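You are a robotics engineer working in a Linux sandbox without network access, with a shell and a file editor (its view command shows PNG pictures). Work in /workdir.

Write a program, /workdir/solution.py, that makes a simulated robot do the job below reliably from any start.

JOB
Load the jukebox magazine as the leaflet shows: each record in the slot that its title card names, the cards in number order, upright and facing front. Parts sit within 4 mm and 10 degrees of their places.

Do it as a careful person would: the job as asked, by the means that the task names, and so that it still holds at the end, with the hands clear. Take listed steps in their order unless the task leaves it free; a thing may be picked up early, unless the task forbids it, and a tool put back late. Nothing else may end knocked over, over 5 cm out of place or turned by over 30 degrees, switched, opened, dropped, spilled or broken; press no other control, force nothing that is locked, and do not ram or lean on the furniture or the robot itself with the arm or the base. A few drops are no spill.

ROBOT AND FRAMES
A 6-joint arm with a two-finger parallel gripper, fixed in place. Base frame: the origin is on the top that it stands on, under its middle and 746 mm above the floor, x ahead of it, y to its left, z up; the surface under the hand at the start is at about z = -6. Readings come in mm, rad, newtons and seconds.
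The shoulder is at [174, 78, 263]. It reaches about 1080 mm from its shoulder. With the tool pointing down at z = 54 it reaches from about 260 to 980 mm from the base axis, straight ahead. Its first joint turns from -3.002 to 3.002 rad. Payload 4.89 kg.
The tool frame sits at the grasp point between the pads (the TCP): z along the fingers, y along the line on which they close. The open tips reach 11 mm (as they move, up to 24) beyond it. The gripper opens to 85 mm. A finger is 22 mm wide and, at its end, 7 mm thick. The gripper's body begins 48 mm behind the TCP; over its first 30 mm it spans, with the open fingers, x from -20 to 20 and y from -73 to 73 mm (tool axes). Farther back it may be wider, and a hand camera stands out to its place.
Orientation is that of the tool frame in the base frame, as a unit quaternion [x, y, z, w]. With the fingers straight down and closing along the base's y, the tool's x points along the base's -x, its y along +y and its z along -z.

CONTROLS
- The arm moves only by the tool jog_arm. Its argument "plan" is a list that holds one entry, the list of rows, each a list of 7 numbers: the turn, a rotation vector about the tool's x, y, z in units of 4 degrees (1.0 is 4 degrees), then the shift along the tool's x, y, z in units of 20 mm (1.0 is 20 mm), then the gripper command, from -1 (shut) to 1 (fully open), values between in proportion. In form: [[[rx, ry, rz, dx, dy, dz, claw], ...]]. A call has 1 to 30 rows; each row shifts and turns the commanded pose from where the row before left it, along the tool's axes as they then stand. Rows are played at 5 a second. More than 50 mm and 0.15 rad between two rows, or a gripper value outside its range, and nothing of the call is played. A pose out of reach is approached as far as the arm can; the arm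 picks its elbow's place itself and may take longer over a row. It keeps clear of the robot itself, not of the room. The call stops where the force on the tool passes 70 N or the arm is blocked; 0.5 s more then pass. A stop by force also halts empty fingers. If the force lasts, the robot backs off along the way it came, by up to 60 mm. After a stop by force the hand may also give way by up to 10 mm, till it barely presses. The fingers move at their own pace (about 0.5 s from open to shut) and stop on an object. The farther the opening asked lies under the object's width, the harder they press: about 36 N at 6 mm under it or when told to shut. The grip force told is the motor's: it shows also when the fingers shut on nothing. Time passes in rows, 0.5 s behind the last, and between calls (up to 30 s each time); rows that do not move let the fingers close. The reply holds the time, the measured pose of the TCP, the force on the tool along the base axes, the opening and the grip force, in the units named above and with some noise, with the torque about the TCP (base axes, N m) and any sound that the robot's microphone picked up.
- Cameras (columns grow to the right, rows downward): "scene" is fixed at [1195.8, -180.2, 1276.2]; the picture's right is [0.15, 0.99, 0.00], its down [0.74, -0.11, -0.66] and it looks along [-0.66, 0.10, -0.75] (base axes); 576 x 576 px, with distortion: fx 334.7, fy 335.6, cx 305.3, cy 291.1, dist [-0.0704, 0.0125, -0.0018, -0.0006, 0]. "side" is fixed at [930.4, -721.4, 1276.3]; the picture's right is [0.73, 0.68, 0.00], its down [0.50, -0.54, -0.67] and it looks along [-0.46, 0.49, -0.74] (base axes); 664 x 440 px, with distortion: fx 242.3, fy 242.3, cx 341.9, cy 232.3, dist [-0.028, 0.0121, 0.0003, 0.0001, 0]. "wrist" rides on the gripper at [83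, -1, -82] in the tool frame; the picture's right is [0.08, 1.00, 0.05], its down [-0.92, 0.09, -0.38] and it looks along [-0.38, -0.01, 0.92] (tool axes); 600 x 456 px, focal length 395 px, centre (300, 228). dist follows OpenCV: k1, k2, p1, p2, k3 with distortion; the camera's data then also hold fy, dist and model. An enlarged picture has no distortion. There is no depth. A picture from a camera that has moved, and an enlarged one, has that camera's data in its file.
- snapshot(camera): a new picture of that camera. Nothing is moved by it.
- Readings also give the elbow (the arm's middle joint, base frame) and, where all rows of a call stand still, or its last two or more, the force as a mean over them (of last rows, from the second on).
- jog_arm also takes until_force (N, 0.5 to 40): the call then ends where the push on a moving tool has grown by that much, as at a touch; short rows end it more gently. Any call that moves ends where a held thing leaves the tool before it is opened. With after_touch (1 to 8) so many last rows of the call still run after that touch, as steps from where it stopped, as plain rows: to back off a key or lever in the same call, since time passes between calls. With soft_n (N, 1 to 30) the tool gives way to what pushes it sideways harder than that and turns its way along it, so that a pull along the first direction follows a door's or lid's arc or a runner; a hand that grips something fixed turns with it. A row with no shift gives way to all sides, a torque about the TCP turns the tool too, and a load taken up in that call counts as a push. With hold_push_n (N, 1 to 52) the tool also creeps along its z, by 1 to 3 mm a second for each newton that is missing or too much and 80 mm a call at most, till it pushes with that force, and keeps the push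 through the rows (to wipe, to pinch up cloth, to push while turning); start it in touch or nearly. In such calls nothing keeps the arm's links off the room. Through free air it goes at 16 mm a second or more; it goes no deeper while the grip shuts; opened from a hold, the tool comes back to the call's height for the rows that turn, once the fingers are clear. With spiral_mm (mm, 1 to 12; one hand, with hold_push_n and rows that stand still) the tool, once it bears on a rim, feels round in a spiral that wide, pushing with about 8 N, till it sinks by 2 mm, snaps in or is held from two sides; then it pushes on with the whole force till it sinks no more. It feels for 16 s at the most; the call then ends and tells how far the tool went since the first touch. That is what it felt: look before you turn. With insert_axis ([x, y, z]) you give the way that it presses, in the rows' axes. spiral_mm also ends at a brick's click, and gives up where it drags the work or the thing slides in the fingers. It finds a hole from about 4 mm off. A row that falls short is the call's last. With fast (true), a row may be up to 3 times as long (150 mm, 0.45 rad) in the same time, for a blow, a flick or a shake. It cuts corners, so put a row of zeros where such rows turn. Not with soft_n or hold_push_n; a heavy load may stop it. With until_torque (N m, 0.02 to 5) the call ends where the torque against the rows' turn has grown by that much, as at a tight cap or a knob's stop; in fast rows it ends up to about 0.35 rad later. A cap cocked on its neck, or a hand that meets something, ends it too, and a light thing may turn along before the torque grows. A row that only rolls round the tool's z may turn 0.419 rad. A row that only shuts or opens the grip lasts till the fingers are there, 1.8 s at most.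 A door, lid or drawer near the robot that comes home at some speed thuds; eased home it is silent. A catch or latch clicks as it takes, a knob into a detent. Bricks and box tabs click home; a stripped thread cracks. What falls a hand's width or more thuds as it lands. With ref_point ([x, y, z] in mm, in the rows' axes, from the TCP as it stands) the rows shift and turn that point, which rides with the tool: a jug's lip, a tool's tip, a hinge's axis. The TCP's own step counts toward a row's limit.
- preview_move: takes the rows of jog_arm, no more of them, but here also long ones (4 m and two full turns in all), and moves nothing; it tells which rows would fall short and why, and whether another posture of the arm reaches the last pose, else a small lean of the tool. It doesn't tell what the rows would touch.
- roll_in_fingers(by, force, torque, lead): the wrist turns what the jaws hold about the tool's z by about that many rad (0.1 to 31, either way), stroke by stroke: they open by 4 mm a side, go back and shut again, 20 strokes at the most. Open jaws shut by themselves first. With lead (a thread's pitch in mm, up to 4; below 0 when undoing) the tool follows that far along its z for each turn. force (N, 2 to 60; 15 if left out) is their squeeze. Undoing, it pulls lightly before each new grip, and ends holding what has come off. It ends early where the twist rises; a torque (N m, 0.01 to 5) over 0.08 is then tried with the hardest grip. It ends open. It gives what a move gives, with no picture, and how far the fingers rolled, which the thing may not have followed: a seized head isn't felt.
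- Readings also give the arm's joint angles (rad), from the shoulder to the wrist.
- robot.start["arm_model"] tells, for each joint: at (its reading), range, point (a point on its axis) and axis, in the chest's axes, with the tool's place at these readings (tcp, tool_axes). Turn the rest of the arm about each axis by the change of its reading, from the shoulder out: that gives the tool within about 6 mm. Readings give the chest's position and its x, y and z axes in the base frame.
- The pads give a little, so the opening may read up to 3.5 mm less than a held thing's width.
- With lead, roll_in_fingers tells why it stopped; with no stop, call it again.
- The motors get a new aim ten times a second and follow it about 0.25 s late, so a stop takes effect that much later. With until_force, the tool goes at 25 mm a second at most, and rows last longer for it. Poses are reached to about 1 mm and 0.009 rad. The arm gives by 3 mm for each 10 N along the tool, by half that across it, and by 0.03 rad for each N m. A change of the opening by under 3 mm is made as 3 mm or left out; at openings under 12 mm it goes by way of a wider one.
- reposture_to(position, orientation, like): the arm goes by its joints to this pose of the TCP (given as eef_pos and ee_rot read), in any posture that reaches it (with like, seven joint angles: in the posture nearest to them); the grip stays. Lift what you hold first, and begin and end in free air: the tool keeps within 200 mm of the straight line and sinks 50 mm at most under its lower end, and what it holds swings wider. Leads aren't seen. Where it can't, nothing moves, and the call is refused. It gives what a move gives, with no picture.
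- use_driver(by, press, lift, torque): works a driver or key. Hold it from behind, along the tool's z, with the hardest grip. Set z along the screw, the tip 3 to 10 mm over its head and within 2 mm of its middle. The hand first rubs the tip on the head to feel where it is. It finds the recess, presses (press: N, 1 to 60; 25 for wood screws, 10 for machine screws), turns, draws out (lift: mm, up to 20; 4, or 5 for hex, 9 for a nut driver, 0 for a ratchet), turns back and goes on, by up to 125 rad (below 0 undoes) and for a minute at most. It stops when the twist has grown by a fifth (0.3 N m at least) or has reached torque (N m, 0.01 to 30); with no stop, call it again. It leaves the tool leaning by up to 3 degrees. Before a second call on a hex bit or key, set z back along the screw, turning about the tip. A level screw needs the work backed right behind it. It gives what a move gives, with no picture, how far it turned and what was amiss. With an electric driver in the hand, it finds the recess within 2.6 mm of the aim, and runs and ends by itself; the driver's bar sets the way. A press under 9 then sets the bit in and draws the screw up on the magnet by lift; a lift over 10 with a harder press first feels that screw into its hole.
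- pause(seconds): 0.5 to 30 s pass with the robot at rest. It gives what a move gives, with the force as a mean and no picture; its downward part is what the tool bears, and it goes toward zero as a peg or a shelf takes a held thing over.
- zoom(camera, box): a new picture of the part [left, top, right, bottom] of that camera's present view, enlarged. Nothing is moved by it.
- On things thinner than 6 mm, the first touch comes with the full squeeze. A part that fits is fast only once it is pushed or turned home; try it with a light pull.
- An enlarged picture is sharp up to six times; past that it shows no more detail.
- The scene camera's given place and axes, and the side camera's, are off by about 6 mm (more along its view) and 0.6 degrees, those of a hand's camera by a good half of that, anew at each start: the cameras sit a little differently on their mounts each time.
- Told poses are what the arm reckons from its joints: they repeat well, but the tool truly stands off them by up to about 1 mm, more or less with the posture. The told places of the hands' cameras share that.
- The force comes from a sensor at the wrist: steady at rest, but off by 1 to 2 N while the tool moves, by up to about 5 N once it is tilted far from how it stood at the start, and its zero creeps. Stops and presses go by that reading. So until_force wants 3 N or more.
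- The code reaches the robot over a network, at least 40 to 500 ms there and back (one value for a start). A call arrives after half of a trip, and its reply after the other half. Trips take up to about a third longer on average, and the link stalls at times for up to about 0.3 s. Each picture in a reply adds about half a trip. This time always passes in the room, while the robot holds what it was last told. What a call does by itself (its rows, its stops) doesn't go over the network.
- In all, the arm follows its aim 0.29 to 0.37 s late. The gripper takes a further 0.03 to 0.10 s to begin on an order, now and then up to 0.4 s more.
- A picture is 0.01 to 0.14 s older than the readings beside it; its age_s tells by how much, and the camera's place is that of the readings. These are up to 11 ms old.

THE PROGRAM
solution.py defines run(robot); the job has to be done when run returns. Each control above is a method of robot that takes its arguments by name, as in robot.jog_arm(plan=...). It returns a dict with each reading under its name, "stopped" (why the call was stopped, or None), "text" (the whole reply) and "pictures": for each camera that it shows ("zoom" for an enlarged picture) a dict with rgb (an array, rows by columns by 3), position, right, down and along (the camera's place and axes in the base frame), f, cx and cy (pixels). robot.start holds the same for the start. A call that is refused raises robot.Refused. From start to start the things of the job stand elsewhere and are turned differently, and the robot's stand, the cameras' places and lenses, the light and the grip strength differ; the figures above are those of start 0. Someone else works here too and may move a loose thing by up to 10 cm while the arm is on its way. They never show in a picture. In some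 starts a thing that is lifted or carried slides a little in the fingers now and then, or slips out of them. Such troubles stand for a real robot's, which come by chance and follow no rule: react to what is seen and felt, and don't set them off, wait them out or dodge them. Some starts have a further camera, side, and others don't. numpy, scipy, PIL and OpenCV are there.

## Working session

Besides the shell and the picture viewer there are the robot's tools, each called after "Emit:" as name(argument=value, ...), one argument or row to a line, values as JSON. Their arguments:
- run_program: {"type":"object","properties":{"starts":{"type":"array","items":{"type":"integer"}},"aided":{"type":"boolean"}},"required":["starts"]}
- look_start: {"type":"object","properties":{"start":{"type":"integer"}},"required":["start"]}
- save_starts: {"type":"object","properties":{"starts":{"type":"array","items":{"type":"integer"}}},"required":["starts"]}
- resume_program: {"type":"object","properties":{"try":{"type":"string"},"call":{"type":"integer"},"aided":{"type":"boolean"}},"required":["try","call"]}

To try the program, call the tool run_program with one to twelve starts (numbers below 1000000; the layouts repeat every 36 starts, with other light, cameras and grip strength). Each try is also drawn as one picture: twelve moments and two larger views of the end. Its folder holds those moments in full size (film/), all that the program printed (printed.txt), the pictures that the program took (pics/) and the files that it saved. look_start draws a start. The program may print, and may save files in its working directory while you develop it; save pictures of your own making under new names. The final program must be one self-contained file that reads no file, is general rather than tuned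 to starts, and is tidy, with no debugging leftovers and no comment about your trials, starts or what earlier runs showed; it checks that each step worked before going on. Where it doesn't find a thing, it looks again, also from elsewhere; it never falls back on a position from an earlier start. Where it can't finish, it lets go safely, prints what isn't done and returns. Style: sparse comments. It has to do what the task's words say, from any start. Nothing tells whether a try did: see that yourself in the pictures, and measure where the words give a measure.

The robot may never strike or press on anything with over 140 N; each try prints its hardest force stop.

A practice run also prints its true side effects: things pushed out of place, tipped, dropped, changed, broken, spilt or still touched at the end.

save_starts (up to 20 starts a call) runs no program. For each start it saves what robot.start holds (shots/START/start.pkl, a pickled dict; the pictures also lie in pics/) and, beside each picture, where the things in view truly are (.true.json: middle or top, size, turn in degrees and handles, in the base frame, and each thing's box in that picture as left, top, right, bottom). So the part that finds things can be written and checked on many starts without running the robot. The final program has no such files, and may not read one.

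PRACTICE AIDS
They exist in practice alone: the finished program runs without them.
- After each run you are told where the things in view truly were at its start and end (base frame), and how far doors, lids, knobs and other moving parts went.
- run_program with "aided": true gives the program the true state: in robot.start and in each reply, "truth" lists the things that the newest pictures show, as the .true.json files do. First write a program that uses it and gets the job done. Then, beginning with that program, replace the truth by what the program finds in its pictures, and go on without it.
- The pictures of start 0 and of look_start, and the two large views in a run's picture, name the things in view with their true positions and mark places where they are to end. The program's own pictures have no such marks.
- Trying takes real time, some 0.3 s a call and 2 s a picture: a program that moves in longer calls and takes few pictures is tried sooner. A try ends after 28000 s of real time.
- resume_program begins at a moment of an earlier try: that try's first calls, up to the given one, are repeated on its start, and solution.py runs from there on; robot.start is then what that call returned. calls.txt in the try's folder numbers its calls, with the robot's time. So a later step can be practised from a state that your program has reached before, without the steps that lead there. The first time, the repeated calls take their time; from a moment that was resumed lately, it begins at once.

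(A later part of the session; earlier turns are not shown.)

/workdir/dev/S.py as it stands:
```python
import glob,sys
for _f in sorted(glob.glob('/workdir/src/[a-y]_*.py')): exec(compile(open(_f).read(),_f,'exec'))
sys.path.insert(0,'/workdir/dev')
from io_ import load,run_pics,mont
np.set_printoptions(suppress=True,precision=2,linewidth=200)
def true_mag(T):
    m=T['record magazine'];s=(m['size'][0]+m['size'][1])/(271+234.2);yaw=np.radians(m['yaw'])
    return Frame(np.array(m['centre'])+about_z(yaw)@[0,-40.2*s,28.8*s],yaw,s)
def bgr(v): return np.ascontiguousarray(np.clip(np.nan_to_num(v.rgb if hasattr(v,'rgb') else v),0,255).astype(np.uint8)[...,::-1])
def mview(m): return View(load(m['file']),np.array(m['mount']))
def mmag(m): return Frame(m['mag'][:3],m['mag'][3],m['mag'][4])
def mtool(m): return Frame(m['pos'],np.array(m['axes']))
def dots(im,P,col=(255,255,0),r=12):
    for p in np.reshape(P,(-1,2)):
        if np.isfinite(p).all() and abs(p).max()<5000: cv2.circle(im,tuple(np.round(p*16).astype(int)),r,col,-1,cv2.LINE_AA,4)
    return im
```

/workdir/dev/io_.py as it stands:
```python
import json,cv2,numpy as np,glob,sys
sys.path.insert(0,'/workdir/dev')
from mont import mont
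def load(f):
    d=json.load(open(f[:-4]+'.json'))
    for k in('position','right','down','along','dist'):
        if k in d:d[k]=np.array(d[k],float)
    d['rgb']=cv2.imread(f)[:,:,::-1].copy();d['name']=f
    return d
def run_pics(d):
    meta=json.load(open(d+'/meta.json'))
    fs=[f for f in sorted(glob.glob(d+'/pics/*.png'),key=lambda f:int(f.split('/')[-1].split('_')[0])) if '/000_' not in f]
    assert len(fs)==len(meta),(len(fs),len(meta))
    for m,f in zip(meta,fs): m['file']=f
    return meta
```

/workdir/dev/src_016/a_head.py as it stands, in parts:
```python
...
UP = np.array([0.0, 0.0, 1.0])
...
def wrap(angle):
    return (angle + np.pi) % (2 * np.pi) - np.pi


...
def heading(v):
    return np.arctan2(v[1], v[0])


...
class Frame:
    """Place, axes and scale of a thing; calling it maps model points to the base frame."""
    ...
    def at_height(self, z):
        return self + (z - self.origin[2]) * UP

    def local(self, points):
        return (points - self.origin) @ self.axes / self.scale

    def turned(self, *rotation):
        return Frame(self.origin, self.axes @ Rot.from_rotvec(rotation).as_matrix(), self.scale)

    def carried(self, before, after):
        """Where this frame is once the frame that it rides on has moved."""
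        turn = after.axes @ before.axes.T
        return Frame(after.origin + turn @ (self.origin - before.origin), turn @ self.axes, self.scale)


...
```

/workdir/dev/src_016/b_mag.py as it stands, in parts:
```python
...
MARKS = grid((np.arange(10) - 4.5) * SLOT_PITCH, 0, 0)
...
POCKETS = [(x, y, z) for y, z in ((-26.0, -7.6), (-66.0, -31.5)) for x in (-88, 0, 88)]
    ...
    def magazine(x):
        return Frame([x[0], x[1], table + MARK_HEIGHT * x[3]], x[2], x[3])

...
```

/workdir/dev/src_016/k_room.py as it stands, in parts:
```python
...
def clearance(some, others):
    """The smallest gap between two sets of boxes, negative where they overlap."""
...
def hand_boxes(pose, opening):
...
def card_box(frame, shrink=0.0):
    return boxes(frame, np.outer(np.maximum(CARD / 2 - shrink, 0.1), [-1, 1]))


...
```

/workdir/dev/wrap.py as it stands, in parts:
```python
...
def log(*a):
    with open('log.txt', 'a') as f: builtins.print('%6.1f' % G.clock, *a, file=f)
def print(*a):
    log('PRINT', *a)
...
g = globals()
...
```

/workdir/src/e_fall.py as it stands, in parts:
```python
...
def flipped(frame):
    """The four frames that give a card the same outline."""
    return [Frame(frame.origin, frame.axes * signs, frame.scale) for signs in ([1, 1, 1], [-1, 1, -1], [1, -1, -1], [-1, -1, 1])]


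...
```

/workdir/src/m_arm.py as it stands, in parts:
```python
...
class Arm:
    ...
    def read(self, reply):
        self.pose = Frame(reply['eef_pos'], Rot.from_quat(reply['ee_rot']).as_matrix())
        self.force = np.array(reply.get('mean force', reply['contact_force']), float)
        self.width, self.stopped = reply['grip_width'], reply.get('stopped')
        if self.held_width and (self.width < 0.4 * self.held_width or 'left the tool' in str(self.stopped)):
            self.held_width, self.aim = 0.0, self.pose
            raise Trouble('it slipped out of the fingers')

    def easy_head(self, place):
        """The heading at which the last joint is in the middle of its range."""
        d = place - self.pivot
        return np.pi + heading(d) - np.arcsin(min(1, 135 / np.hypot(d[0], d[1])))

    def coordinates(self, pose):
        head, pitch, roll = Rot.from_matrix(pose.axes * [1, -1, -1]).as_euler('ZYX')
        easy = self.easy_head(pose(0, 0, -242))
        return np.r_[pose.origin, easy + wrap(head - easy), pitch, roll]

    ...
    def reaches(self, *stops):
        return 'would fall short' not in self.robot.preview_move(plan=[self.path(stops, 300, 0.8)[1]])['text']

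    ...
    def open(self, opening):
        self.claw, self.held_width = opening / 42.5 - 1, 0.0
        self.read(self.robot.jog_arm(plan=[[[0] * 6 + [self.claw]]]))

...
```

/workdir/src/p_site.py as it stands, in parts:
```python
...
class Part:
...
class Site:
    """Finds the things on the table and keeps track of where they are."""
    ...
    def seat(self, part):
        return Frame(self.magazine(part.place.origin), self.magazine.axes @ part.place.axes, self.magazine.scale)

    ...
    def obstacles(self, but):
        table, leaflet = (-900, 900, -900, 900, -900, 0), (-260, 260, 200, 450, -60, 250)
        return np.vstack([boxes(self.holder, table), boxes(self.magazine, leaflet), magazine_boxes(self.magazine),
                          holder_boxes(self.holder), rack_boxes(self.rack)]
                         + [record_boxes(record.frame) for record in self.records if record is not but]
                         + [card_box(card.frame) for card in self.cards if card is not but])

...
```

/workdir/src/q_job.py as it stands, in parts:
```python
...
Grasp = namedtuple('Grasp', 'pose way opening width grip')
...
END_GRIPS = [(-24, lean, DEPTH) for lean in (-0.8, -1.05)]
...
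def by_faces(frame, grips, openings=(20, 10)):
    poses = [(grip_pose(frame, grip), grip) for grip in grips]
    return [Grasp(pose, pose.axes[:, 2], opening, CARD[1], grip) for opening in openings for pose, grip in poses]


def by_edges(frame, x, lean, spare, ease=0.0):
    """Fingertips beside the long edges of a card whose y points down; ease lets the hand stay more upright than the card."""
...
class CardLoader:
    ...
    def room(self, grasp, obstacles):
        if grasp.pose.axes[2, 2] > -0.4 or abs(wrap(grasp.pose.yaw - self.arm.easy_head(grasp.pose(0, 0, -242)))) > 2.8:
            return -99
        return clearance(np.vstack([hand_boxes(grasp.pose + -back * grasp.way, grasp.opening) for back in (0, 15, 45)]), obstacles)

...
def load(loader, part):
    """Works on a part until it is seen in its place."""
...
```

```bash
cd /workdir && cat > dev/lg.sh <<'E'
#!/bin/bash
# compact log from the first card on (ALL=1 for everything)
f=/workdir/runs/$1/log.txt
( [ -n "$ALL" ] && cat $f || sed -n '/LOAD red card\|LOAD .* card/,$p' $f ) | grep -vE "refit|found|guess|calib|chose None|inspect|press|lowered True|CHECK [a-z]+ record True|FINAL [a-z]+ [a-z]+ True" | sed -E 's/ +/ /g; s/home\[[^]]*\]//; s/\[ /[/g; s/\. /  /g; s/ +/ /g; s/^ ?([0-9]+)\.[0-9]/\1/; s/out of reach, approached as far as the arm can/OOR/' | cut -c1-${2:-150}
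E
dev/lg.sh 017_start0 130 | head -60; dev/lg.sh 017_start12 130 | head -40
```

```text
302 LOAD red card
305 chose (0, 2) [0 -5.7 -0.2] 20 [13.3 -0.1 16 ]
315 took 3.2 3.0 [-1.5 -0.4 0.1] inhand [-14 -0.3 25.2] tilt 0
320 DROPPED 11 18
320 PRINT red card: it slipped out of the fingers
346 LOCATED red card printed H [-123.3 -249.6 1.5] up [0 -10 -0.] err [0.3 -0.1 1.4] at [207.7 -209.4 -59 ] tilt 90 yaw 2
349 chose (0, 1) [-9.7 -0 -0 ] 49 None
361 took 37.2 37.0 [-1.2 -0.7 4.9] inhand [24.9 -0.2 21.9] tilt 90
361 PROP
361 PRINT red card: there is no room to set it down
361 chose (0, 64) [0.1 0.1 -0.1] 49 None
368 over (array([0.3, 0.6, 0.7]), [24.0, 27.0])
400 LOCATED red card printed H [0.4 -189.9 1.5] up [-0 -10 -0.] err [0.3 1 1.4] at [316.4 -127.2 -59 ] tilt 90 yaw 12
404 chose (0, 1) [0.6 0 -0 ] 49 None
415 took 37.2 37.0 [-1.7 -0.6 5 ] inhand [26.2 -0.5 22.7] tilt 90
415 PROP
415 PRINT red card: there is no room to set it down
415 chose (0, 64) [-0.1 0.1 -0 ] 49 None
421 over (array([-0.1, 1.6, 0.5]), [24.0, 27.0])
452 LOCATED red card printed H [-0 -189.6 1.5] up [0 -10 -0.] err [0.4 0.5 1.4] at [316.4 -127.2 -59 ] tilt 90 yaw 11
456 chose (0, 1) [0.2 -0 -0 ] 49 None
468 took 37.2 37.0 [-0.9 -0.3 4.6] inhand [25.8 -0.7 22.7] tilt 90
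468 PROP
468 PRINT red card: there is no room to set it down
468 chose (0, 64) [0.2 0.1 -0 ] 49 None
474 over (array([-0.3, 1.2, 1.2]), [23.0, 27.0])
505 LOCATED red card printed H [0.4 -189.6 1.5] up [-0 -10 -0.] err [0.1 0.8 1.4] at [316.4 -127.2 -59 ] tilt 90 yaw 12
509 chose (0, 1) [1.1 0 -0 ] 49 None
521 took 37.6 37.0 [-0.7 1.4 4.4] inhand [25.9 -1.2 22.8] tilt 90
521 PROP
521 PRINT red card: there is no room to set it down
521 chose (0, 64) [-0.2 0.1 -0.2] 50 None
527 over (array([0.8, 1.1, 0.6]), [23.0, 27.0])
533 LOAD yellow card
535 chose (0, 1) [0 0 -0.4] 20 [-13.3 0 16 ]
545 took 3.2 3.0 [-1.2 -0.7 0.7] inhand [13.4 -0.4 26.6] tilt 0
549 DROPPED 8 17
549 PRINT yellow card: it slipped out of the fingers
577 LOCATED yellow card printed H [-21.8 -268.7 1.5] up [0 -10 -0.] err [-0.5 0.5 1.4] at [309.7 -209.3 -59 ] tilt 90 yaw -32
581 chose (0, 1) [-42.8 -0 -0 ] 49 None
593 took 37.2 37.0 [-1.6 -1 5.4] inhand [26.2 -0.1 21.8] tilt 90
593 PROP
593 PRINT yellow card: there is no room to set it down
593 chose (0, 64) [0 -0 -0.2] 49 None
600 over (array([0.1, 0.2, -0.3]), [24.0, 28.0])
633 LOCATED yellow card printed H [0.7 -190.5 4.8] up [0.2 -10 -0.4] err [-0.4 0.5 0.6] at [316.8 -128.6 -54.9] tilt 90 yaw 11
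636 chose (0, 1) [-0.7 -0.9 -0 ] 49 None
647 took 37.6 37.1 [-0.8 -1 7 ] inhand [25.9 -0.1 19.1] tilt 90
647 PROP
647 PRINT yellow card: there is no room to set it down
647 chose (0, 64) [-0.3 0.4 2 ] 50 None
654 over (array([0.8, 0.9, 0.3]), [23.0, 28.0])
685 LOCATED yellow card printed H [0.5 -187.4 4.1] up [0 -10 -0.4] err [0.3 0.5 -0.1] at [316.4 -124.9 -54.9] tilt 90 yaw 10
689 chose (0, 1) [-0.9 -0.1 -0 ] 49 None
701 took 37.2 37.1 [-2.3 -0.7 4.8] inhand [26 -0.5 18.7] tilt 90
701 PROP
701 PRINT yellow card: there is no room to set it down
701 chose (0, 64) [-0.1 0 2.3] 49 None
708 over (array([0.2, -0.1, 0.3]), [23.0, 29.0])
739 LOCATED yellow card printed H [0.3 -189.8 4.2] up [0 -10 -0.4] err [0.2 0.8 -0 ] at [316.4 -127.1 -54.9] tilt 90 yaw 11
305 LOAD red card
308 chose (0, 2) [-0.4 -6 -0 ] 20 [13.3 -0.1 16 ]
318 took 3.6 3.0 [-1.4 -0.3 0.1] inhand [-14.2 -0.5 27.3] tilt 0
327 held [-1.8 -0.2] true [-0.1 -0.1 -1.5] 0
345 CHECK red card True sup 0.93 [-1.3 0.1 -0 ] [-1.6 -0.3 -0.3] true [-0.4 -0.8 0.7] tilt 1 yaw -0
345 LOAD yellow card
348 chose (0, 1) [0.2 0.1 -0.6] 20 [-13.3 0 16 ]
358 took 3.6 3.0 [-0.3 0 -0.1] inhand [14.9 -0.7 28.6] tilt 0
363 DROPPED 11 16
363 PRINT yellow card: it slipped out of the fingers
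406 NOTE OOR: row 15 (row 15: joint 3 at its end (1 is at the shoulder); short by 16.0 mm and 0.0 rad)
407 NOTE OOR: row 1 (row 1: joint 3 at its end (1 is at the shoulder); short by 36.0 mm and 0.0 rad)
413 LOCATED yellow card H [-158.4 -194.7 1.4] up [0 10 -0.] err [0.4 -1.3 0.4] at [98.4 -193.3 -58.1] tilt 90 yaw -128
415 chose (1, 2) [51.2 0 -0 ] 53 None
427 took 40.8 40.7 [0.1 -0.5 3.6] inhand [29.2 0.8 21.4] tilt 90
427 PROP
427 PRINT yellow card: there is no room to set it down
427 chose (32, 64) [179.9 0.1 -0 ] 53 None
439 over (array([0.1, -0.6, -0.8]), [30.0, 34.0])
477 LOCATED yellow card H [-0.6 -189.6 1.4] up [0 10 0.] err [0.3 -1.1 0.4] at [255.4 -186.7 -58.1] tilt 90 yaw -0
479 chose (0, 2) [-0.5 -0 -0 ] 53 None
491 took 40.8 40.7 [-1.6 0.4 4 ] inhand [28.4 -0.7 21.2] tilt 90
491 PROP
491 PRINT yellow card: there is no room to set it down
491 chose (32, 64) [-0.1 0 0 ] 53 None
499 over (array([1.3, -1.3, -1.1]), [29.0, 33.0])
532 LOCATED yellow card H [0.2 -189.9 1.4] up [0 10 -0.] err [0.5 -1.2 0.4] at [256.3 -186.7 -58.1] tilt 90 yaw 1
535 chose (0, 2) [180.4 -0 0 ] 53 None
552 took 40.8 40.7 [-0.8 1.8 4.9] inhand [26.9 0.2 21.2] tilt 90
552 PROP
552 PRINT yellow card: there is no room to set it down
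552 chose (32, 64) [-0 0.1 0.1] 53 None
565 over (array([0.3, -1 , -0.7]), [29.0, 33.0])
598 LOCATED yellow card H [0.1 -189.9 1.4] up [0 10 -0.] err [0.6 -1.3 0.4] at [256.3 -186.7 -58.1] tilt 90 yaw -179
601 chose (0, 2) [179.8 -0 -0 ] 53 None
617 took 40.8 40.7 [-0.8 1.4 4.3] inhand [27.8 0.5 21.1] tilt 90
617 PROP
617 PRINT yellow card: there is no room to set it down
617 chose (32, 64) [-0 0 -0.] 53 None
630 over (array([0.9, -0.9, -0.9]), [29.0, 33.0])
```

```bash
cd /workdir && cat > dev/off.py <<'E'
exec(open('/workdir/dev/S.py').read())
import json,re,time
def site_from(d,m):
    j=Site.__new__(Site); a=j.arm=Arm.__new__(Arm); j.eyes=None
    a.pivot=np.array([174,78,263.]); a.pose=a.aim=mtool(m); a.claw=0;a.width=37;a.held_width=0; a.reaches=lambda *s:True
    j.magazine=mmag(m); h=m['holder']; j.holder=Frame(h[:3],h[3],h[4]); j.table=m['table']; j.records=[];j.cards=[]
    nums=dict(re.findall(r'found (\w+ \w+) (\d+)',open(d+'/log.txt').read()))
    for n,p in m['parts'].items():
        q=Part(n,Frame(p[3],np.array(p[4]),h[4]),np.array(p[0])); q.frame=Frame(p[1],np.array(p[2]),h[4]); q.number=int(nums[n])
        (j.cards if 'card' in n else j.records).append(q)
    for c,r,p in zip(j.cards,j.records,POCKETS): c.place=Frame(p,0.); r.place=Frame(MARKS[c.number-1]+[0,85.8,41],-np.pi/2)
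    j.rack=Frame(np.mean([r.home.origin for r in j.records],0),j.holder.axes,h[4]).at_height(j.table)
    return j
E
cat > dev/t10.py <<'E'
exec(open('/workdir/dev/off.py').read())
d='runs/017_start0'; m=[m for m in run_pics(d) if 'card' in m['part']][0]; j=site_from(d,m); L=CardLoader(j); c=j.cards[0]
c.frame=L.bench.turned(-np.pi/2,0,0).at_height(j.table+1.5); g=by_edges(c.frame,-26,0,12,.15); j.arm.pose=g.pose+-3*UP
rack=j.rack; ob=j.obstacles(c); print(j.magazine.local(rack.origin))
for y in (-80,0):
  for side in (1,-1):
    for yaw in (0,np.pi):
        f=Frame(rack(y / 4, y + 8.5 * side, 45), rack.axes, rack.scale).turned(-0.45 * side, 0, 0).turned(0, 0, yaw).turned(0, np.pi / 2, 0)
        p=j.arm.pose.carried(c.frame,f)+5*UP
        print(y,side,round(yaw),'put %.1f'%L.room(Grasp(p,-UP,49,0,None),ob),np.degrees(j.arm.coordinates(p)[3:]),'%.2f'%wrap(p.yaw - j.arm.easy_head(p(0, 0, -242))),[round(L.room(g,ob),1) for g in by_faces(f,END_GRIPS)], '%.1f'%clearance(card_box(f),ob))
E
python3 dev/t10.py; python3 - <<'E'
import pickle,glob
s=pickle.load(open(sorted(glob.glob('/workdir/shots/*/start.pkl'))[0],'rb')); print(s['arm_model']); print([k for k in s])
E
```

```text
[-281.48   -8.66  -60.  ]
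-80 1 0 put 17.2 [39.01 64.22  0.  ] -1.96 [np.float64(-30.0), np.float64(-0.7), np.float64(-30.0), np.float64(-0.7)] 2.3
-80 1 3 put -99.0 [ 39.01  64.22 180.  ] -1.38 [np.float64(8.0), -99, np.float64(9.1), -99] 2.3
-80 -1 0 put -99.0 [219.01  64.22 180.  ] 1.14 [np.float64(8.0), np.float64(10.3), np.float64(9.1), np.float64(11.1)] 2.3
-80 -1 3 put -16.2 [219.01  64.22   0.  ] 1.71 [np.float64(8.0), np.float64(10.3), np.float64(9.1), np.float64(11.1)] 2.3
0 1 0 put -4.1 [39.01 64.22  0.  ] -1.88 [np.float64(-35.8), np.float64(-33.0), np.float64(-35.8), np.float64(-33.0)] 2.3
0 1 3 put -99.0 [ 39.01  64.22 180.  ] -1.27 [np.float64(8.0), np.float64(10.3), np.float64(9.1), np.float64(11.1)] 2.3
0 -1 0 put -99.0 [219.01  64.22 180.  ] 1.22 [np.float64(-12.8), np.float64(7.4), np.float64(-12.8), np.float64(7.4)] 2.3
0 -1 3 put -4.1 [219.01  64.22   0.  ] 1.82 [np.float64(8.0), np.float64(10.3), np.float64(9.1), np.float64(11.1)] 2.3
{'at': [-0.96709, -0.14853, 0.0, 1.97414, 1.82736, 1.57062, -0.96621], 'range': [[-2.96706, 2.96706], [-1.65806, 1.95477], [0.0, 0.0], [0.03491, 2.86234], [-1.15192, 4.76475], [-2.96706, 2.96706], [-3.05433, 3.05433]], 'point': [[60.0, 0.0, 0.0], [173.6, 78.3, 0.0], [173.6, 78.3, 0.0], [30.1, 55.7, 420.4], [245.4, -256.5, 321.6], [350.0, -184.4, 321.6], [406.8, -266.9, 221.7]], 'axis': [[0.0, 0.0, 1.0], [0.8232, 0.5677, 0.0], [0.0, 0.0, 0.0], [0.8232, 0.5677, 0.0], [-0.8232, -0.5677, 0.0], [-0.5677, 0.8232, -0.0017], [0.0011, -0.0013, -1.0]], 'slides': [False, False, False, False, False, False, False], 'tcp': [407.0, -267.1, 79.7], 'tool_axes': [[-1.0, 0.0008, -0.0011], [0.0008, 1.0, -0.0013], [0.0011, -0.0013, -1.0]]}
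['stopped', 'text', 'clock', 'eef_pos', 'ee_rot', 'contact_force', 'ft_torque', 'grip_width', 'grip_force', 'joint angles', 'elbow', 'chest position', 'chest axes', 'pictures', 'arm_model']
```

```bash
cd /workdir && cat >> dev/off.py <<'E'
import pickle
AM=pickle.load(open(sorted(glob.glob('/workdir/shots/*/start.pkl'))[0],'rb'))['arm_model']
_i=[0,1,3,4,5,6]; _at=np.array(AM['at'])[_i]; _pt=np.array(AM['point'])[_i]+[0,0,263]; _ax=np.array(AM['axis'])[_i]; _rg=np.array(AM['range'])[_i]
def fk(q):
    p=np.array(AM['tcp'])+[0,0,263]; R=np.array(AM['tool_axes']).T
    Ts=Rot.from_rotvec(_ax*(q-_at)[:,None]).as_matrix()
    for k in range(5,-1,-1): p=_pt[k]+Ts[k]@(p-_pt[k]); R=Ts[k]@R
    return p,R
def ik(arm,pose):
    c=arm.coordinates(pose); e=arm.easy_head(pose(0,0,-242))
    q0=np.clip([wrap(e-np.pi),0.5,1.2,1.7,1.57,-(c[3]-e)],_rg[:,0]+.01,_rg[:,1]-.01)
    def f(q): p,R=fk(q); return np.r_[p-pose.origin,200*(R-pose.axes).ravel()]
    r=least_squares(f,q0,bounds=_rg.T,max_nfev=40); return r.x,np.linalg.norm(r.fun)
def site_true(T):
    j=Site.__new__(Site); a=j.arm=Arm.__new__(Arm); j.eyes=None; a.pivot=np.array([60,0,0.]); a.claw=0;a.width=37;a.held_width=0
    a.reaches=lambda *s:all(ik(a,p)[1]<1 for p in s)
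    j.magazine=true_mag(T); s=j.magazine.scale; j.table=j.magazine.origin[2]-60*s; j.records=[];j.cards=[]
    yaw=np.radians(T['red title card']['yaw'])
    for n,k,p in zip('red yellow green blue orange purple'.split(),(1,3,4,6,8,10),POCKETS):
        c=Part(n+' card',Frame(T[n+' title card']['centre'],yaw,s),None); r=Part(n+' record',Frame(T[n+' record']['centre'],yaw,s),None)
        c.place=Frame(p,0.); r.place=Frame(MARKS[k-1]+[0,85.8,41],-np.pi/2); r.frame=j.seat(r); j.cards.append(c); j.records.append(r); c.number=r.number=k
    j.holder,j.rack=[Frame(np.mean([r.home.origin for r in P],0),yaw,s).at_height(j.table) for P in (j.cards,j.records)]
    return j
E
python3 - <<'E'
import pickle
t=pickle.load(open('/workdir/dev/truths.pkl','rb')); print(type(t),len(t)); k=list(t)[0] if isinstance(t,dict) else 0; print(k,str(t[k])[:400]); print([len(t[k]) for k in (t if isinstance(t,dict) else range(len(t)))])
E
grep -h "^ *[0-9.]* found .* card" runs/015_*/log.txt | awk '{print $3,$5}' | sort | uniq -c
```

```text
<class 'dict'> 36
0 {'red record': {'name': 'red record', 'centre': [756.0, -406.0, 93.0], 'size': [170.0, 170.0, 2.0], 'yaw': 129.0, 'tilt': 90, 'foot_top_z': [8.0, 178.0], 'box': [199, 409, 240, 450]}, 'red title card': {'name': 'red title card', 'centre': [449.0, -18.0, 20.0], 'size': [78.0, 3.0, 37.0], 'yaw': 129.0, 'tilt': 0, 'foot_top_z': [2.0, 39.0], 'box': [309, 343, 322, 358]}, 'yellow record': {'name': 'yel
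[14, 14, 13, 13, 14, 12, 14, 14, 13, 12, 14, 13, 13, 13, 13, 14, 14, 14, 13, 12, 13, 12, 12, 12, 14, 12, 14, 14, 14, 14, 14, 12, 13, 13, 13, 12]
     11 blue 6
     11 green 4
     11 orange 8
     11 purple 10
     11 red 1
     11 yellow 3
```

```bash
cd /workdir && cat > dev/t10.py <<'E'
exec(open('/workdir/dev/off.py').read())
from multiprocessing import Pool
TT=pickle.load(open('/workdir/dev/truths.pkl','rb'))
def one(n):
    j=site_true(TT[n]); L=CardLoader(j); c=j.cards[0]; rack=j.rack; ob=j.obstacles(c)
    c.frame=L.bench.turned(-np.pi/2,0,0).at_height(j.table+1.5); out='%2d r%4.0f yaw%4.0f '%(n,np.hypot(*rack.origin[:2]),np.degrees(wrap(rack.yaw-heading(rack.origin))))
    for g in by_edges(flipped(c.frame)[1],26,0,12,.15),by_edges(c.frame,-26,0,12,.15):
        j.arm.pose=g.pose+-3*UP
        for side in (1,-1):
            for y in (-80,-40,0,40):
                for x in (0,-30):
                    f=Frame(rack(x+y / 4, y + 8.5 * side, 45), rack.axes, rack.scale).turned(0,0,np.pi*(side<0)).turned(-0.45, 0, 0).turned(0, np.pi / 2, 0)
                    p=j.arm.pose.carried(c.frame,f)+5*UP
                    a='c' if L.room(Grasp(p,-UP,49,0,None),ob)<1 else 'Y' if j.arm.reaches(p,p+45*UP) else 'r'
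                    gs=[g for g in by_faces(f,END_GRIPS,(20,)) if L.room(g,ob)>2]
                    b='c' if not gs else 'Y' if any(j.arm.reaches(g.pose+-45*g.way) for g in gs) else 'r'
                    out+=a+b+' '
            out+='| '
    return out
print('\n'.join(Pool(8).map(one,[n for n in TT if 'record magazine' in TT[n]])))
E
time python3 dev/t10.py; nproc
```

```text
 0 r 870 yaw 156 rc rY rc rY rc rc Yc rc | Yr Yr Yr Yr cr Yr cr Yr | rc rY rc rY cc cc cc cc | cr cr cr cr cr cr cr Yr | 
 1 r 784 yaw 156 rc rY Yc Yc Yc Yc Yc Yc | cr Yr cr cr cr cr cY cr | rc rY Yc Yc cc cc cc cc | cr cr cr cr cr cr cY cr | 
 2 r 882 yaw 160 rc rY rc rY rc rc rc rc | cr Yr cr cr cr cr cr cr | rc rY rc rY cc cc cc cc | cr cr cr cr cr cr cr cr | 
 3 r 819 yaw 154 rc rY rc rY rc rc Yc Yc | cr cr cr cr cr cr cr cr | rc rY rc rY cc cc cc cc | cr cr cr cr cr cr cr cr | 
 4 r 829 yaw 158 rc rY rc rc Yc Yc Yc Yc | cr Yr cr Yr cr Yr cr cr | rc rY rc rc cc cc cc cc | cr cr cr cr cr cr cr cr | 
 6 r 760 yaw 154 Yc rY Yc Yc Yc Yc Yc Yc | cr cr cr cr cr cr cY cr | Yc rY Yc Yc cc cc cc cc | cr cr cr cr cr cr cY cr | 
 7 r 881 yaw 158 rY rY rc rY rc rc Yc rc | Yr Yr Yr Yr Yr Yr cr Yr | rY rY rc rY cc cc cc cc | cr cr cr cr cr cr cr Yr | 
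10 r 831 yaw 156 rY rY rc rc rc rc Yc Yc | cr cr cr cr cr cr cr cr | rY rY rc rc cc cc cc cc | cr cr cr cr cr cr cr cr | 
11 r 847 yaw 160 rc rY rc rY Yc rc Yc Yc | cr Yr cr Yr cr cr cr cr | rc rY rc rY cc cc cc cc | cr cr cr cr cr cr cr cr | 
12 r 849 yaw 157 rc rY rc rY rc rc Yc rc | cr cr cr cr cr cr cr cr | rc rY rc rY cc cc cc cc | cr cr cr cr cr cr cr cr | 
13 r 881 yaw 159 rc rc rc rc rc rc rc rc | cr cr cr cr cr cr cr cr | rc rc rc rc cc cc cc cc | cr cr cr cr cr cr cr cr | 
14 r 870 yaw 157 rc rY rc rY rc rc Yc rc | cr Yr cr cr cr cr cr cr | rc rY rc rY cc cc cc cc | cr cr cr cr cr cr cr cr | 
15 r 775 yaw 159 Yc rY Yc Yc Yc Yc Yc Yc | cr cr cr cr cr cr cY cr | Yc rY Yc Yc cc cc cc cc | cr cr cr cr cr cr cY cr | 
16 r 876 yaw 159 rc rY rc rc rc rc Yc rc | cr cr cr cr cr cr cr cr | rc rY rc rc cc cc cc cc | cr cr cr cr cr cr cr cr | 
17 r 765 yaw 154 YY rY Yc Yc Yc Yc Yc Yc | cr Yr cr cr cr cr cY cr | YY rY Yc Yc cc cc cc cc | cr cr cr cr cr cr cY cr | 
18 r 825 yaw 156 rY rY rc rY Yc Yc Yc Yc | Yr Yr Yr Yr Yr Yr Yr Yr | rY rY rc rY cc cc cc cc | cr cr cr cr cr cr Yr Yr | 
20 r 834 yaw 155 rc rY rc rY Yc rc Yc Yc | cr Yr cr Yr cr Yr cr cr | rc rY rc rY cc cc cc cc | cr cr cr cr cr cr cr cr | 
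24 r 725 yaw 155 Yc YY Yc YY Yc Yc Yc Yc | cr Yr cY Yr cY cY cY cY | Yc YY Yc YY cc cc cc cc | cr cr cY cr cY cY cY cY | 
26 r 837 yaw 162 rc rY Yc rc Yc Yc Yc Yc | cr Yr cr Yr cr Yr cr cr | rc rY Yc rc cc cc cc cc | cr cr cr cr cr cr cr cr | 
27 r 873 yaw 158 rc rY rc rc rc rc Yc rc | cr Yr cr Yr cr cr cr cr | rc rY rc rc cc cc cc cc | cr cr cr cr cr cr cr cr | 
28 r 879 yaw 159 rc rY rc rc rc rc rc rc | cr cr cr cr cr cr cr cr | rc rY rc rc cc cc cc cc | cr cr cr cr cr cr cr cr | 
29 r 863 yaw 159 rc rY rc rY Yc rc Yc Yc | cr Yr cr cr cr cr cr cr | rc rY rc rY cc cc cc cc | cr cr cr cr cr cr cr cr | 
30 r 854 yaw 159 rc rY rc rc rc rc Yc rc | cr cr cr cr cr cr cr cr | rc rY rc rc cc cc cc cc | cr cr cr cr cr cr cr cr | 
34 r 885 yaw 159 rc rY rc rc rc rc rc rc | cr Yr cr cr cr cr cr cr | rc rY rc rc cc cc cc cc | cr cr cr cr cr cr cr cr | 
2
real	0m10.011s
user	0m16.174s
sys	0m3.114s
```

```bash
cd /workdir && cat > dev/t10.py <<'E'
exec(open('/workdir/dev/off.py').read())
from multiprocessing import Pool
TT=pickle.load(open('/workdir/dev/truths.pkl','rb'))
def one(n):
    j=site_true(TT[n]); L=CardLoader(j); H=j.holder; out='%2d r%4.0f yaw%4.0f s%.2f '%(n,np.hypot(*H.origin[:2]),np.degrees(wrap(H.yaw-heading(H.origin))),H.scale)
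    for c in j.cards[:2]:
        ob=j.obstacles(c)
        c.frame=L.bench.turned(-np.pi/2,0,0).at_height(j.table+1.5)
        g=by_edges(flipped(c.frame)[1],28,0.14,12,.15)
        j.arm.pose=g.pose+-3*UP
        f=(c.home+21*H.scale*UP).turned(-0.14,0,0).turned(0,np.pi/2,0)
        p=j.arm.pose.carried(c.frame,f); q,e=ik(j.arm,p)
        out+='| %.0f pitch %.0f e%.0f q%s '%(clearance(hand_boxes(p,49),ob),np.degrees(j.arm.coordinates(p)[4]),e,np.round(q[3:],1))
        for g in by_faces(f,END_GRIPS,(20,)): out+='(%.0f e%.0f r%.0f) '%(L.room(g,ob),ik(j.arm,g.pose+-45*g.way)[1],np.hypot(*g.pose(0,0,-287)[:2]))
    return out
print('\n'.join(Pool(2).map(one,[n for n in TT if 'record magazine' in TT[n]][::2])))
E
time python3 dev/t10.py; grep -h calib runs/01[5-7]*/log.txt | sed -E 's/.*table//' | awk '{gsub(/[\[,]/,"",$2); printf "%.1f ", $1-$2}'
```

```text
 0 r 462 yaw 122 s0.98 | 1 pitch -74 e0 q[ 1.3  2.2 -0.2] (7 e0 r313) (-2 e0 r328) | 25 pitch -74 e0 q[ 1.1  2.  -0.1] (28 e0 r411) (28 e0 r405) 
 2 r 449 yaw 128 s1.08 | -5 pitch -74 e0 q[ 1.4  2.4 -0.3] (26 e0 r282) (19 e0 r306) | 30 pitch -74 e0 q[ 1.2  2.1 -0.2] (34 e0 r377) (34 e0 r376) 
 4 r 414 yaw 122 s1.00 | -2 pitch -74 e0 q[ 1.4  2.2 -0.2] (21 e14 r267) (8 e16 r279) | 26 pitch -74 e0 q[ 1.2  2.  -0.1] (29 e0 r376) (29 e0 r365) 
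 7 r 460 yaw 125 s1.00 | -2 pitch -74 e0 q[ 1.3  2.2 -0.2] (-10 e0 r302) (-21 e0 r321) | 26 pitch -74 e0 q[ 1.1  2.  -0.1] (29 e0 r396) (29 e0 r393) 
11 r 409 yaw 127 s1.07 | -5 pitch -74 e0 q[ 1.4  2.4 -0.3] (13 e33 r247) (-2 e20 r268) | 31 pitch -74 e0 q[ 1.2  2.1 -0.2] (33 e0 r351) (33 e0 r344) 
13 r 447 yaw 127 s0.94 | 5 pitch -74 e0 q[ 1.4  2.3 -0.3] (25 e0 r288) (32 e0 r310) | 22 pitch -74 e0 q[ 1.2  2.1 -0.2] (26 e0 r372) (26 e0 r371) 
15 r 364 yaw 119 s1.04 | -6 pitch -74 e0 q[ 1.5  2.2 -0.2] (25 e44 r227) (36 e44 r231) | 27 pitch -74 e0 q[ 1.2  1.9 -0.1] (32 e0 r357) (32 e0 r338) 
17 r 405 yaw 110 s0.95 | 4 pitch -74 e0 q[ 1.3  2.1 -0.2] (24 e0 r297) (33 e2 r290) | 22 pitch -74 e0 q[ 1.1  1.8 -0.1] (27 e0 r420) (27 e0 r399) 
20 r 445 yaw 117 s0.98 | 1 pitch -74 e0 q[ 1.3  2.1 -0.2] (23 e0 r310) (34 e0 r317) | 24 pitch -74 e0 q[ 1.1  1.9 -0.1] (28 e0 r421) (28 e0 r409) 
26 r 390 yaw 129 s0.94 | 6 pitch -74 e0 q[ 1.5  2.3 -0.3] (25 e43 r230) (32 e40 r251) | 22 pitch -74 e0 q[ 1.3  2.1 -0.2] (27 e0 r322) (27 e0 r317) 
28 r 448 yaw 127 s1.03 | -4 pitch -74 e0 q[ 1.4  2.4 -0.3] (24 e0 r285) (35 e0 r307) | 27 pitch -74 e0 q[ 1.2  2.1 -0.2] (31 e0 r379) (31 e0 r377) 
30 r 426 yaw 126 s1.02 | -3 pitch -74 e0 q[ 1.4  2.3 -0.3] (24 e16 r267) (35 e7 r286) | 26 pitch -74 e0 q[ 1.2  2.1 -0.2] (31 e0 r367) (31 e0 r362) 
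-0.3 -0.6 -1.9 1.0 -0.9 -0.7 -0.4 -0.6 -0.2 -0.3 -0.5 -0.2 0.7 -0.3 0.9 -0.2 0.9 -0.1 0.0 -0.3 
real	0m0.831s
user	0m1.229s
sys	0m0.116s
```

View /workdir/runs/017_start0/film.png

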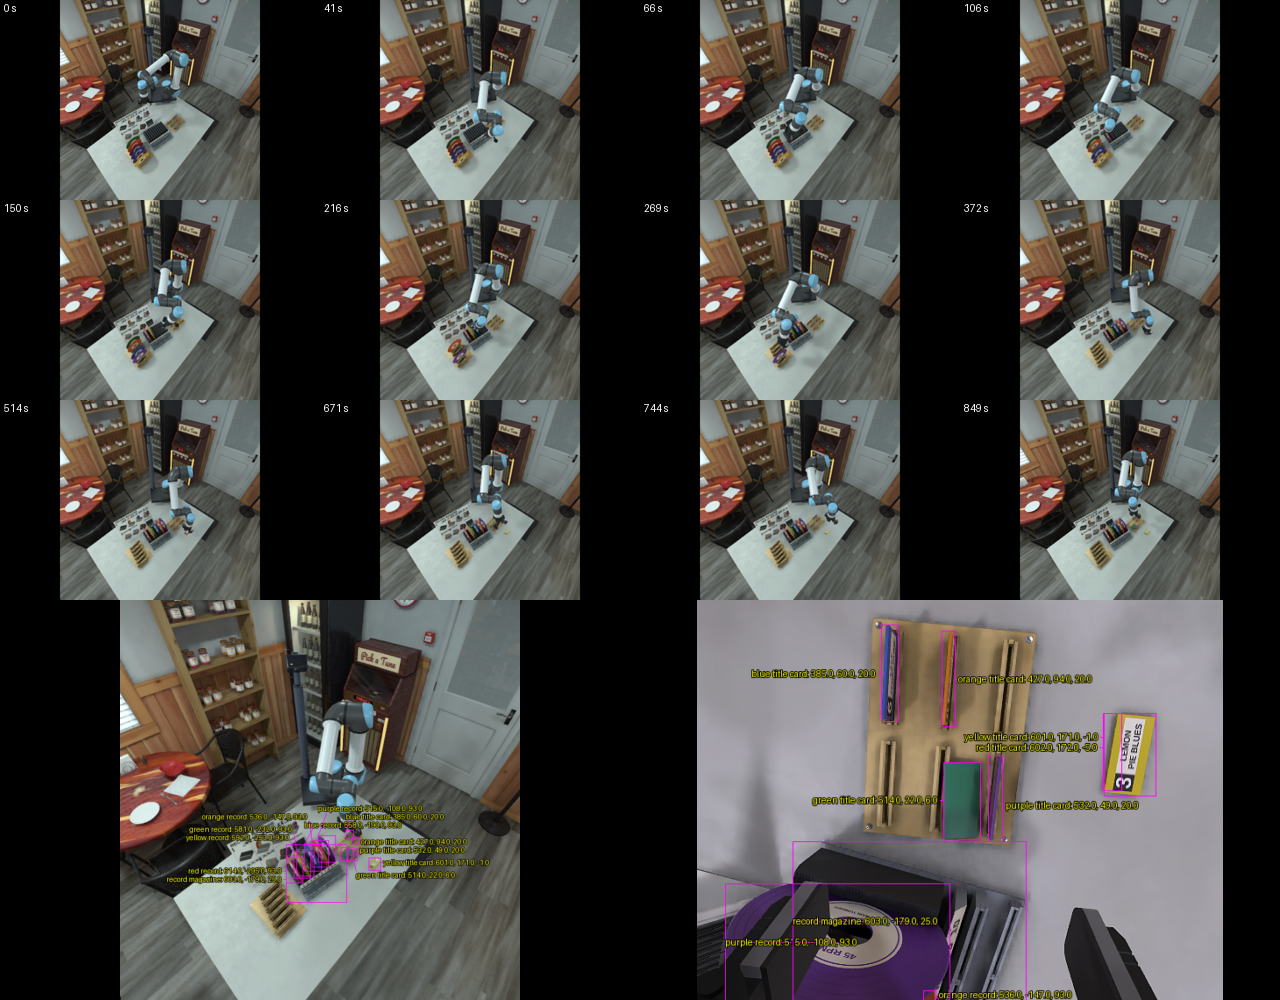

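```bash
cd /workdir && sed -i 's/for c in j.cards\[:2\]:/for c,ln in zip(j.cards[:1]*2,(0,0.14)):/; s/28,0.14,12/28,ln,12/; s/f=(c.home+21\*H.scale\*UP)/f=Frame(j.magazine(105,-66,-10.5),j.magazine.axes,H.scale)/; s/\[::2\]//' dev/t10.py && python3 dev/t10.py | cut -c1-160
```

```text
 0 r 462 yaw 122 s0.98 | 32 pitch -82 e0 q[ 0.5  2.1 -0.1] (16 e0 r531) (13 e0 r542) | 34 pitch -74 e0 q[ 0.7  2.1 -0.2] (16 e0 r531) (13 e0 r542) 
 1 r 399 yaw 114 s1.00 | 33 pitch -82 e0 q[ 0.8  2.1 -0.1] (17 e0 r433) (13 e0 r445) | 35 pitch -74 e0 q[ 1.   2.1 -0.2] (17 e0 r433) (13 e0 r445) 
 2 r 449 yaw 128 s1.08 | 36 pitch -82 e0 q[ 0.6  2.3 -0.1] (22 e0 r492) (14 e0 r512) | 39 pitch -74 e0 q[ 0.8  2.2 -0.2] (22 e0 r492) (14 e0 r512) 
 3 r 442 yaw 114 s1.08 | 36 pitch -82 e0 q[ 0.6  2.2 -0.1] (22 e0 r496) (14 e0 r506) | 39 pitch -74 e0 q[ 0.8  2.1 -0.2] (22 e0 r496) (14 e0 r506) 
 4 r 414 yaw 122 s1.00 | 33 pitch -82 e0 q[ 0.7  2.2 -0.1] (17 e0 r469) (13 e0 r484) | 35 pitch -74 e0 q[ 0.9  2.1 -0.2] (17 e0 r469) (13 e0 r484) 
 6 r 402 yaw 109 s1.05 | 30 pitch -82 e0 q[ 0.8  2.1 -0.1] (20 e0 r428) (14 e0 r437) | 30 pitch -74 e0 q[ 1.   2.1 -0.2] (20 e0 r428) (14 e0 r437) 
 7 r 460 yaw 125 s1.00 | 33 pitch -82 e0 q[ 0.4  2.1 -0.1] (17 e0 r543) (13 e0 r552) | 35 pitch -74 e0 q[ 0.7  2.1 -0.2] (17 e0 r543) (13 e0 r552) 
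10 r 439 yaw 118 s1.01 | 29 pitch -82 e0 q[ 0.8  2.3 -0.1] (17 e0 r428) (13 e0 r450) | 24 pitch -74 e0 q[ 1.   2.3 -0.2] (17 e0 r428) (13 e0 r450) 
11 r 409 yaw 127 s1.07 | 35 pitch -82 e0 q[ 0.7  2.2 -0.1] (21 e0 r476) (14 e0 r491) | 39 pitch -74 e0 q[ 0.9  2.2 -0.2] (21 e0 r476) (14 e0 r491) 
12 r 441 yaw 121 s1.07 | 25 pitch -82 e0 q[ 0.8  2.3 -0.1] (22 e0 r450) (14 e0 r470) | 25 pitch -74 e0 q[ 1.   2.3 -0.2] (22 e0 r450) (14 e0 r470) 
13 r 447 yaw 127 s0.94 | 24 pitch -82 e0 q[ 1.   2.5 -0.2] (15 e0 r393) (12 e0 r436) | 23 pitch -74 e0 q[ 1.2  2.5 -0.4] (15 e0 r393) (12 e0 r436) 
14 r 452 yaw 124 s1.08 | 36 pitch -82 e0 q[ 0.5  2.2 -0.1] (22 e0 r521) (14 e0 r536) | 39 pitch -74 e0 q[ 0.8  2.1 -0.2] (22 e0 r521) (14 e0 r536) 
15 r 364 yaw 119 s1.04 | 32 pitch -82 e0 q[ 0.9  2.2 -0.1] (19 e0 r379) (14 e0 r397) | 32 pitch -74 e0 q[ 1.1  2.2 -0.2] (19 e0 r379) (14 e0 r397) 
16 r 445 yaw 127 s1.03 | 34 pitch -82 e0 q[ 0.8  2.3 -0.1] (19 e0 r451) (14 e0 r478) | 35 pitch -74 e0 q[ 1.   2.3 -0.2] (19 e0 r451) (14 e0 r478) 
17 r 405 yaw 110 s0.95 | 30 pitch -82 e0 q[ 0.9  2.2 -0.1] (15 e0 r402) (12 e0 r417) | 32 pitch -74 e0 q[ 1.1  2.2 -0.2] (15 e0 r402) (12 e0 r417) 
18 r 424 yaw 119 s0.98 | 32 pitch -82 e2 q[ 0.2  1.9 -0.1] (16 e0 r595) (13 e0 r588) | 34 pitch -74 e0 q[ 0.6  1.9 -0.1] (16 e0 r595) (13 e0 r588) 
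20 r 445 yaw 117 s0.98 | 32 pitch -82 e0 q[ 0.7  2.1 -0.1] (16 e0 r476) (13 e0 r490) | 34 pitch -74 e0 q[ 0.9  2.1 -0.2] (16 e0 r476) (13 e0 r490) 
24 r 357 yaw 108 s1.00 | 34 pitch -82 e0 q[ 0.9  2.1 -0.1] (17 e0 r416) (13 e0 r420) | 35 pitch -74 e0 q[ 1.1  2.1 -0.2] (17 e0 r416) (13 e0 r420) 
26 r 390 yaw 129 s0.94 | 29 pitch -82 e0 q[ 0.9  2.3 -0.1] (15 e0 r421) (11 e0 r446) | 31 pitch -74 e0 q[ 1.1  2.3 -0.2] (15 e0 r421) (11 e0 r446) 
27 r 449 yaw 125 s0.99 | 33 pitch -82 e0 q[ 0.4  2.1 -0.1] (16 e0 r510) (13 e0 r528) | 34 pitch -74 e0 q[ 0.7  2.1 -0.2] (16 e0 r510) (13 e0 r528) 
28 r 448 yaw 127 s1.03 | 34 pitch -82 e0 q[ 0.7  2.4 -0.1] (18 e0 r451) (14 e0 r479) | 34 pitch -74 e0 q[ 1.   2.3 -0.3] (18 e0 r451) (14 e0 r479) 
29 r 435 yaw 126 s1.07 | 36 pitch -82 e0 q[ 0.7  2.2 -0.1] (21 e0 r482) (14 e0 r500) | 39 pitch -74 e0 q[ 0.9  2.2 -0.2] (21 e0 r482) (14 e0 r500) 
30 r 426 yaw 126 s1.02 | 34 pitch -82 e0 q[ 0.8  2.3 -0.1] (18 e0 r420) (14 e0 r447) | 35 pitch -74 e0 q[ 1.1  2.3 -0.3] (18 e0 r420) (14 e0 r447) 
34 r 457 yaw 127 s0.93 | 29 pitch -82 e0 q[ 0.8  2.4 -0.2] (15 e0 r453) (11 e0 r485) | 31 pitch -74 e0 q[ 1.   2.4 -0.3] (15 e0 r453) (11 e0 r485) 
```

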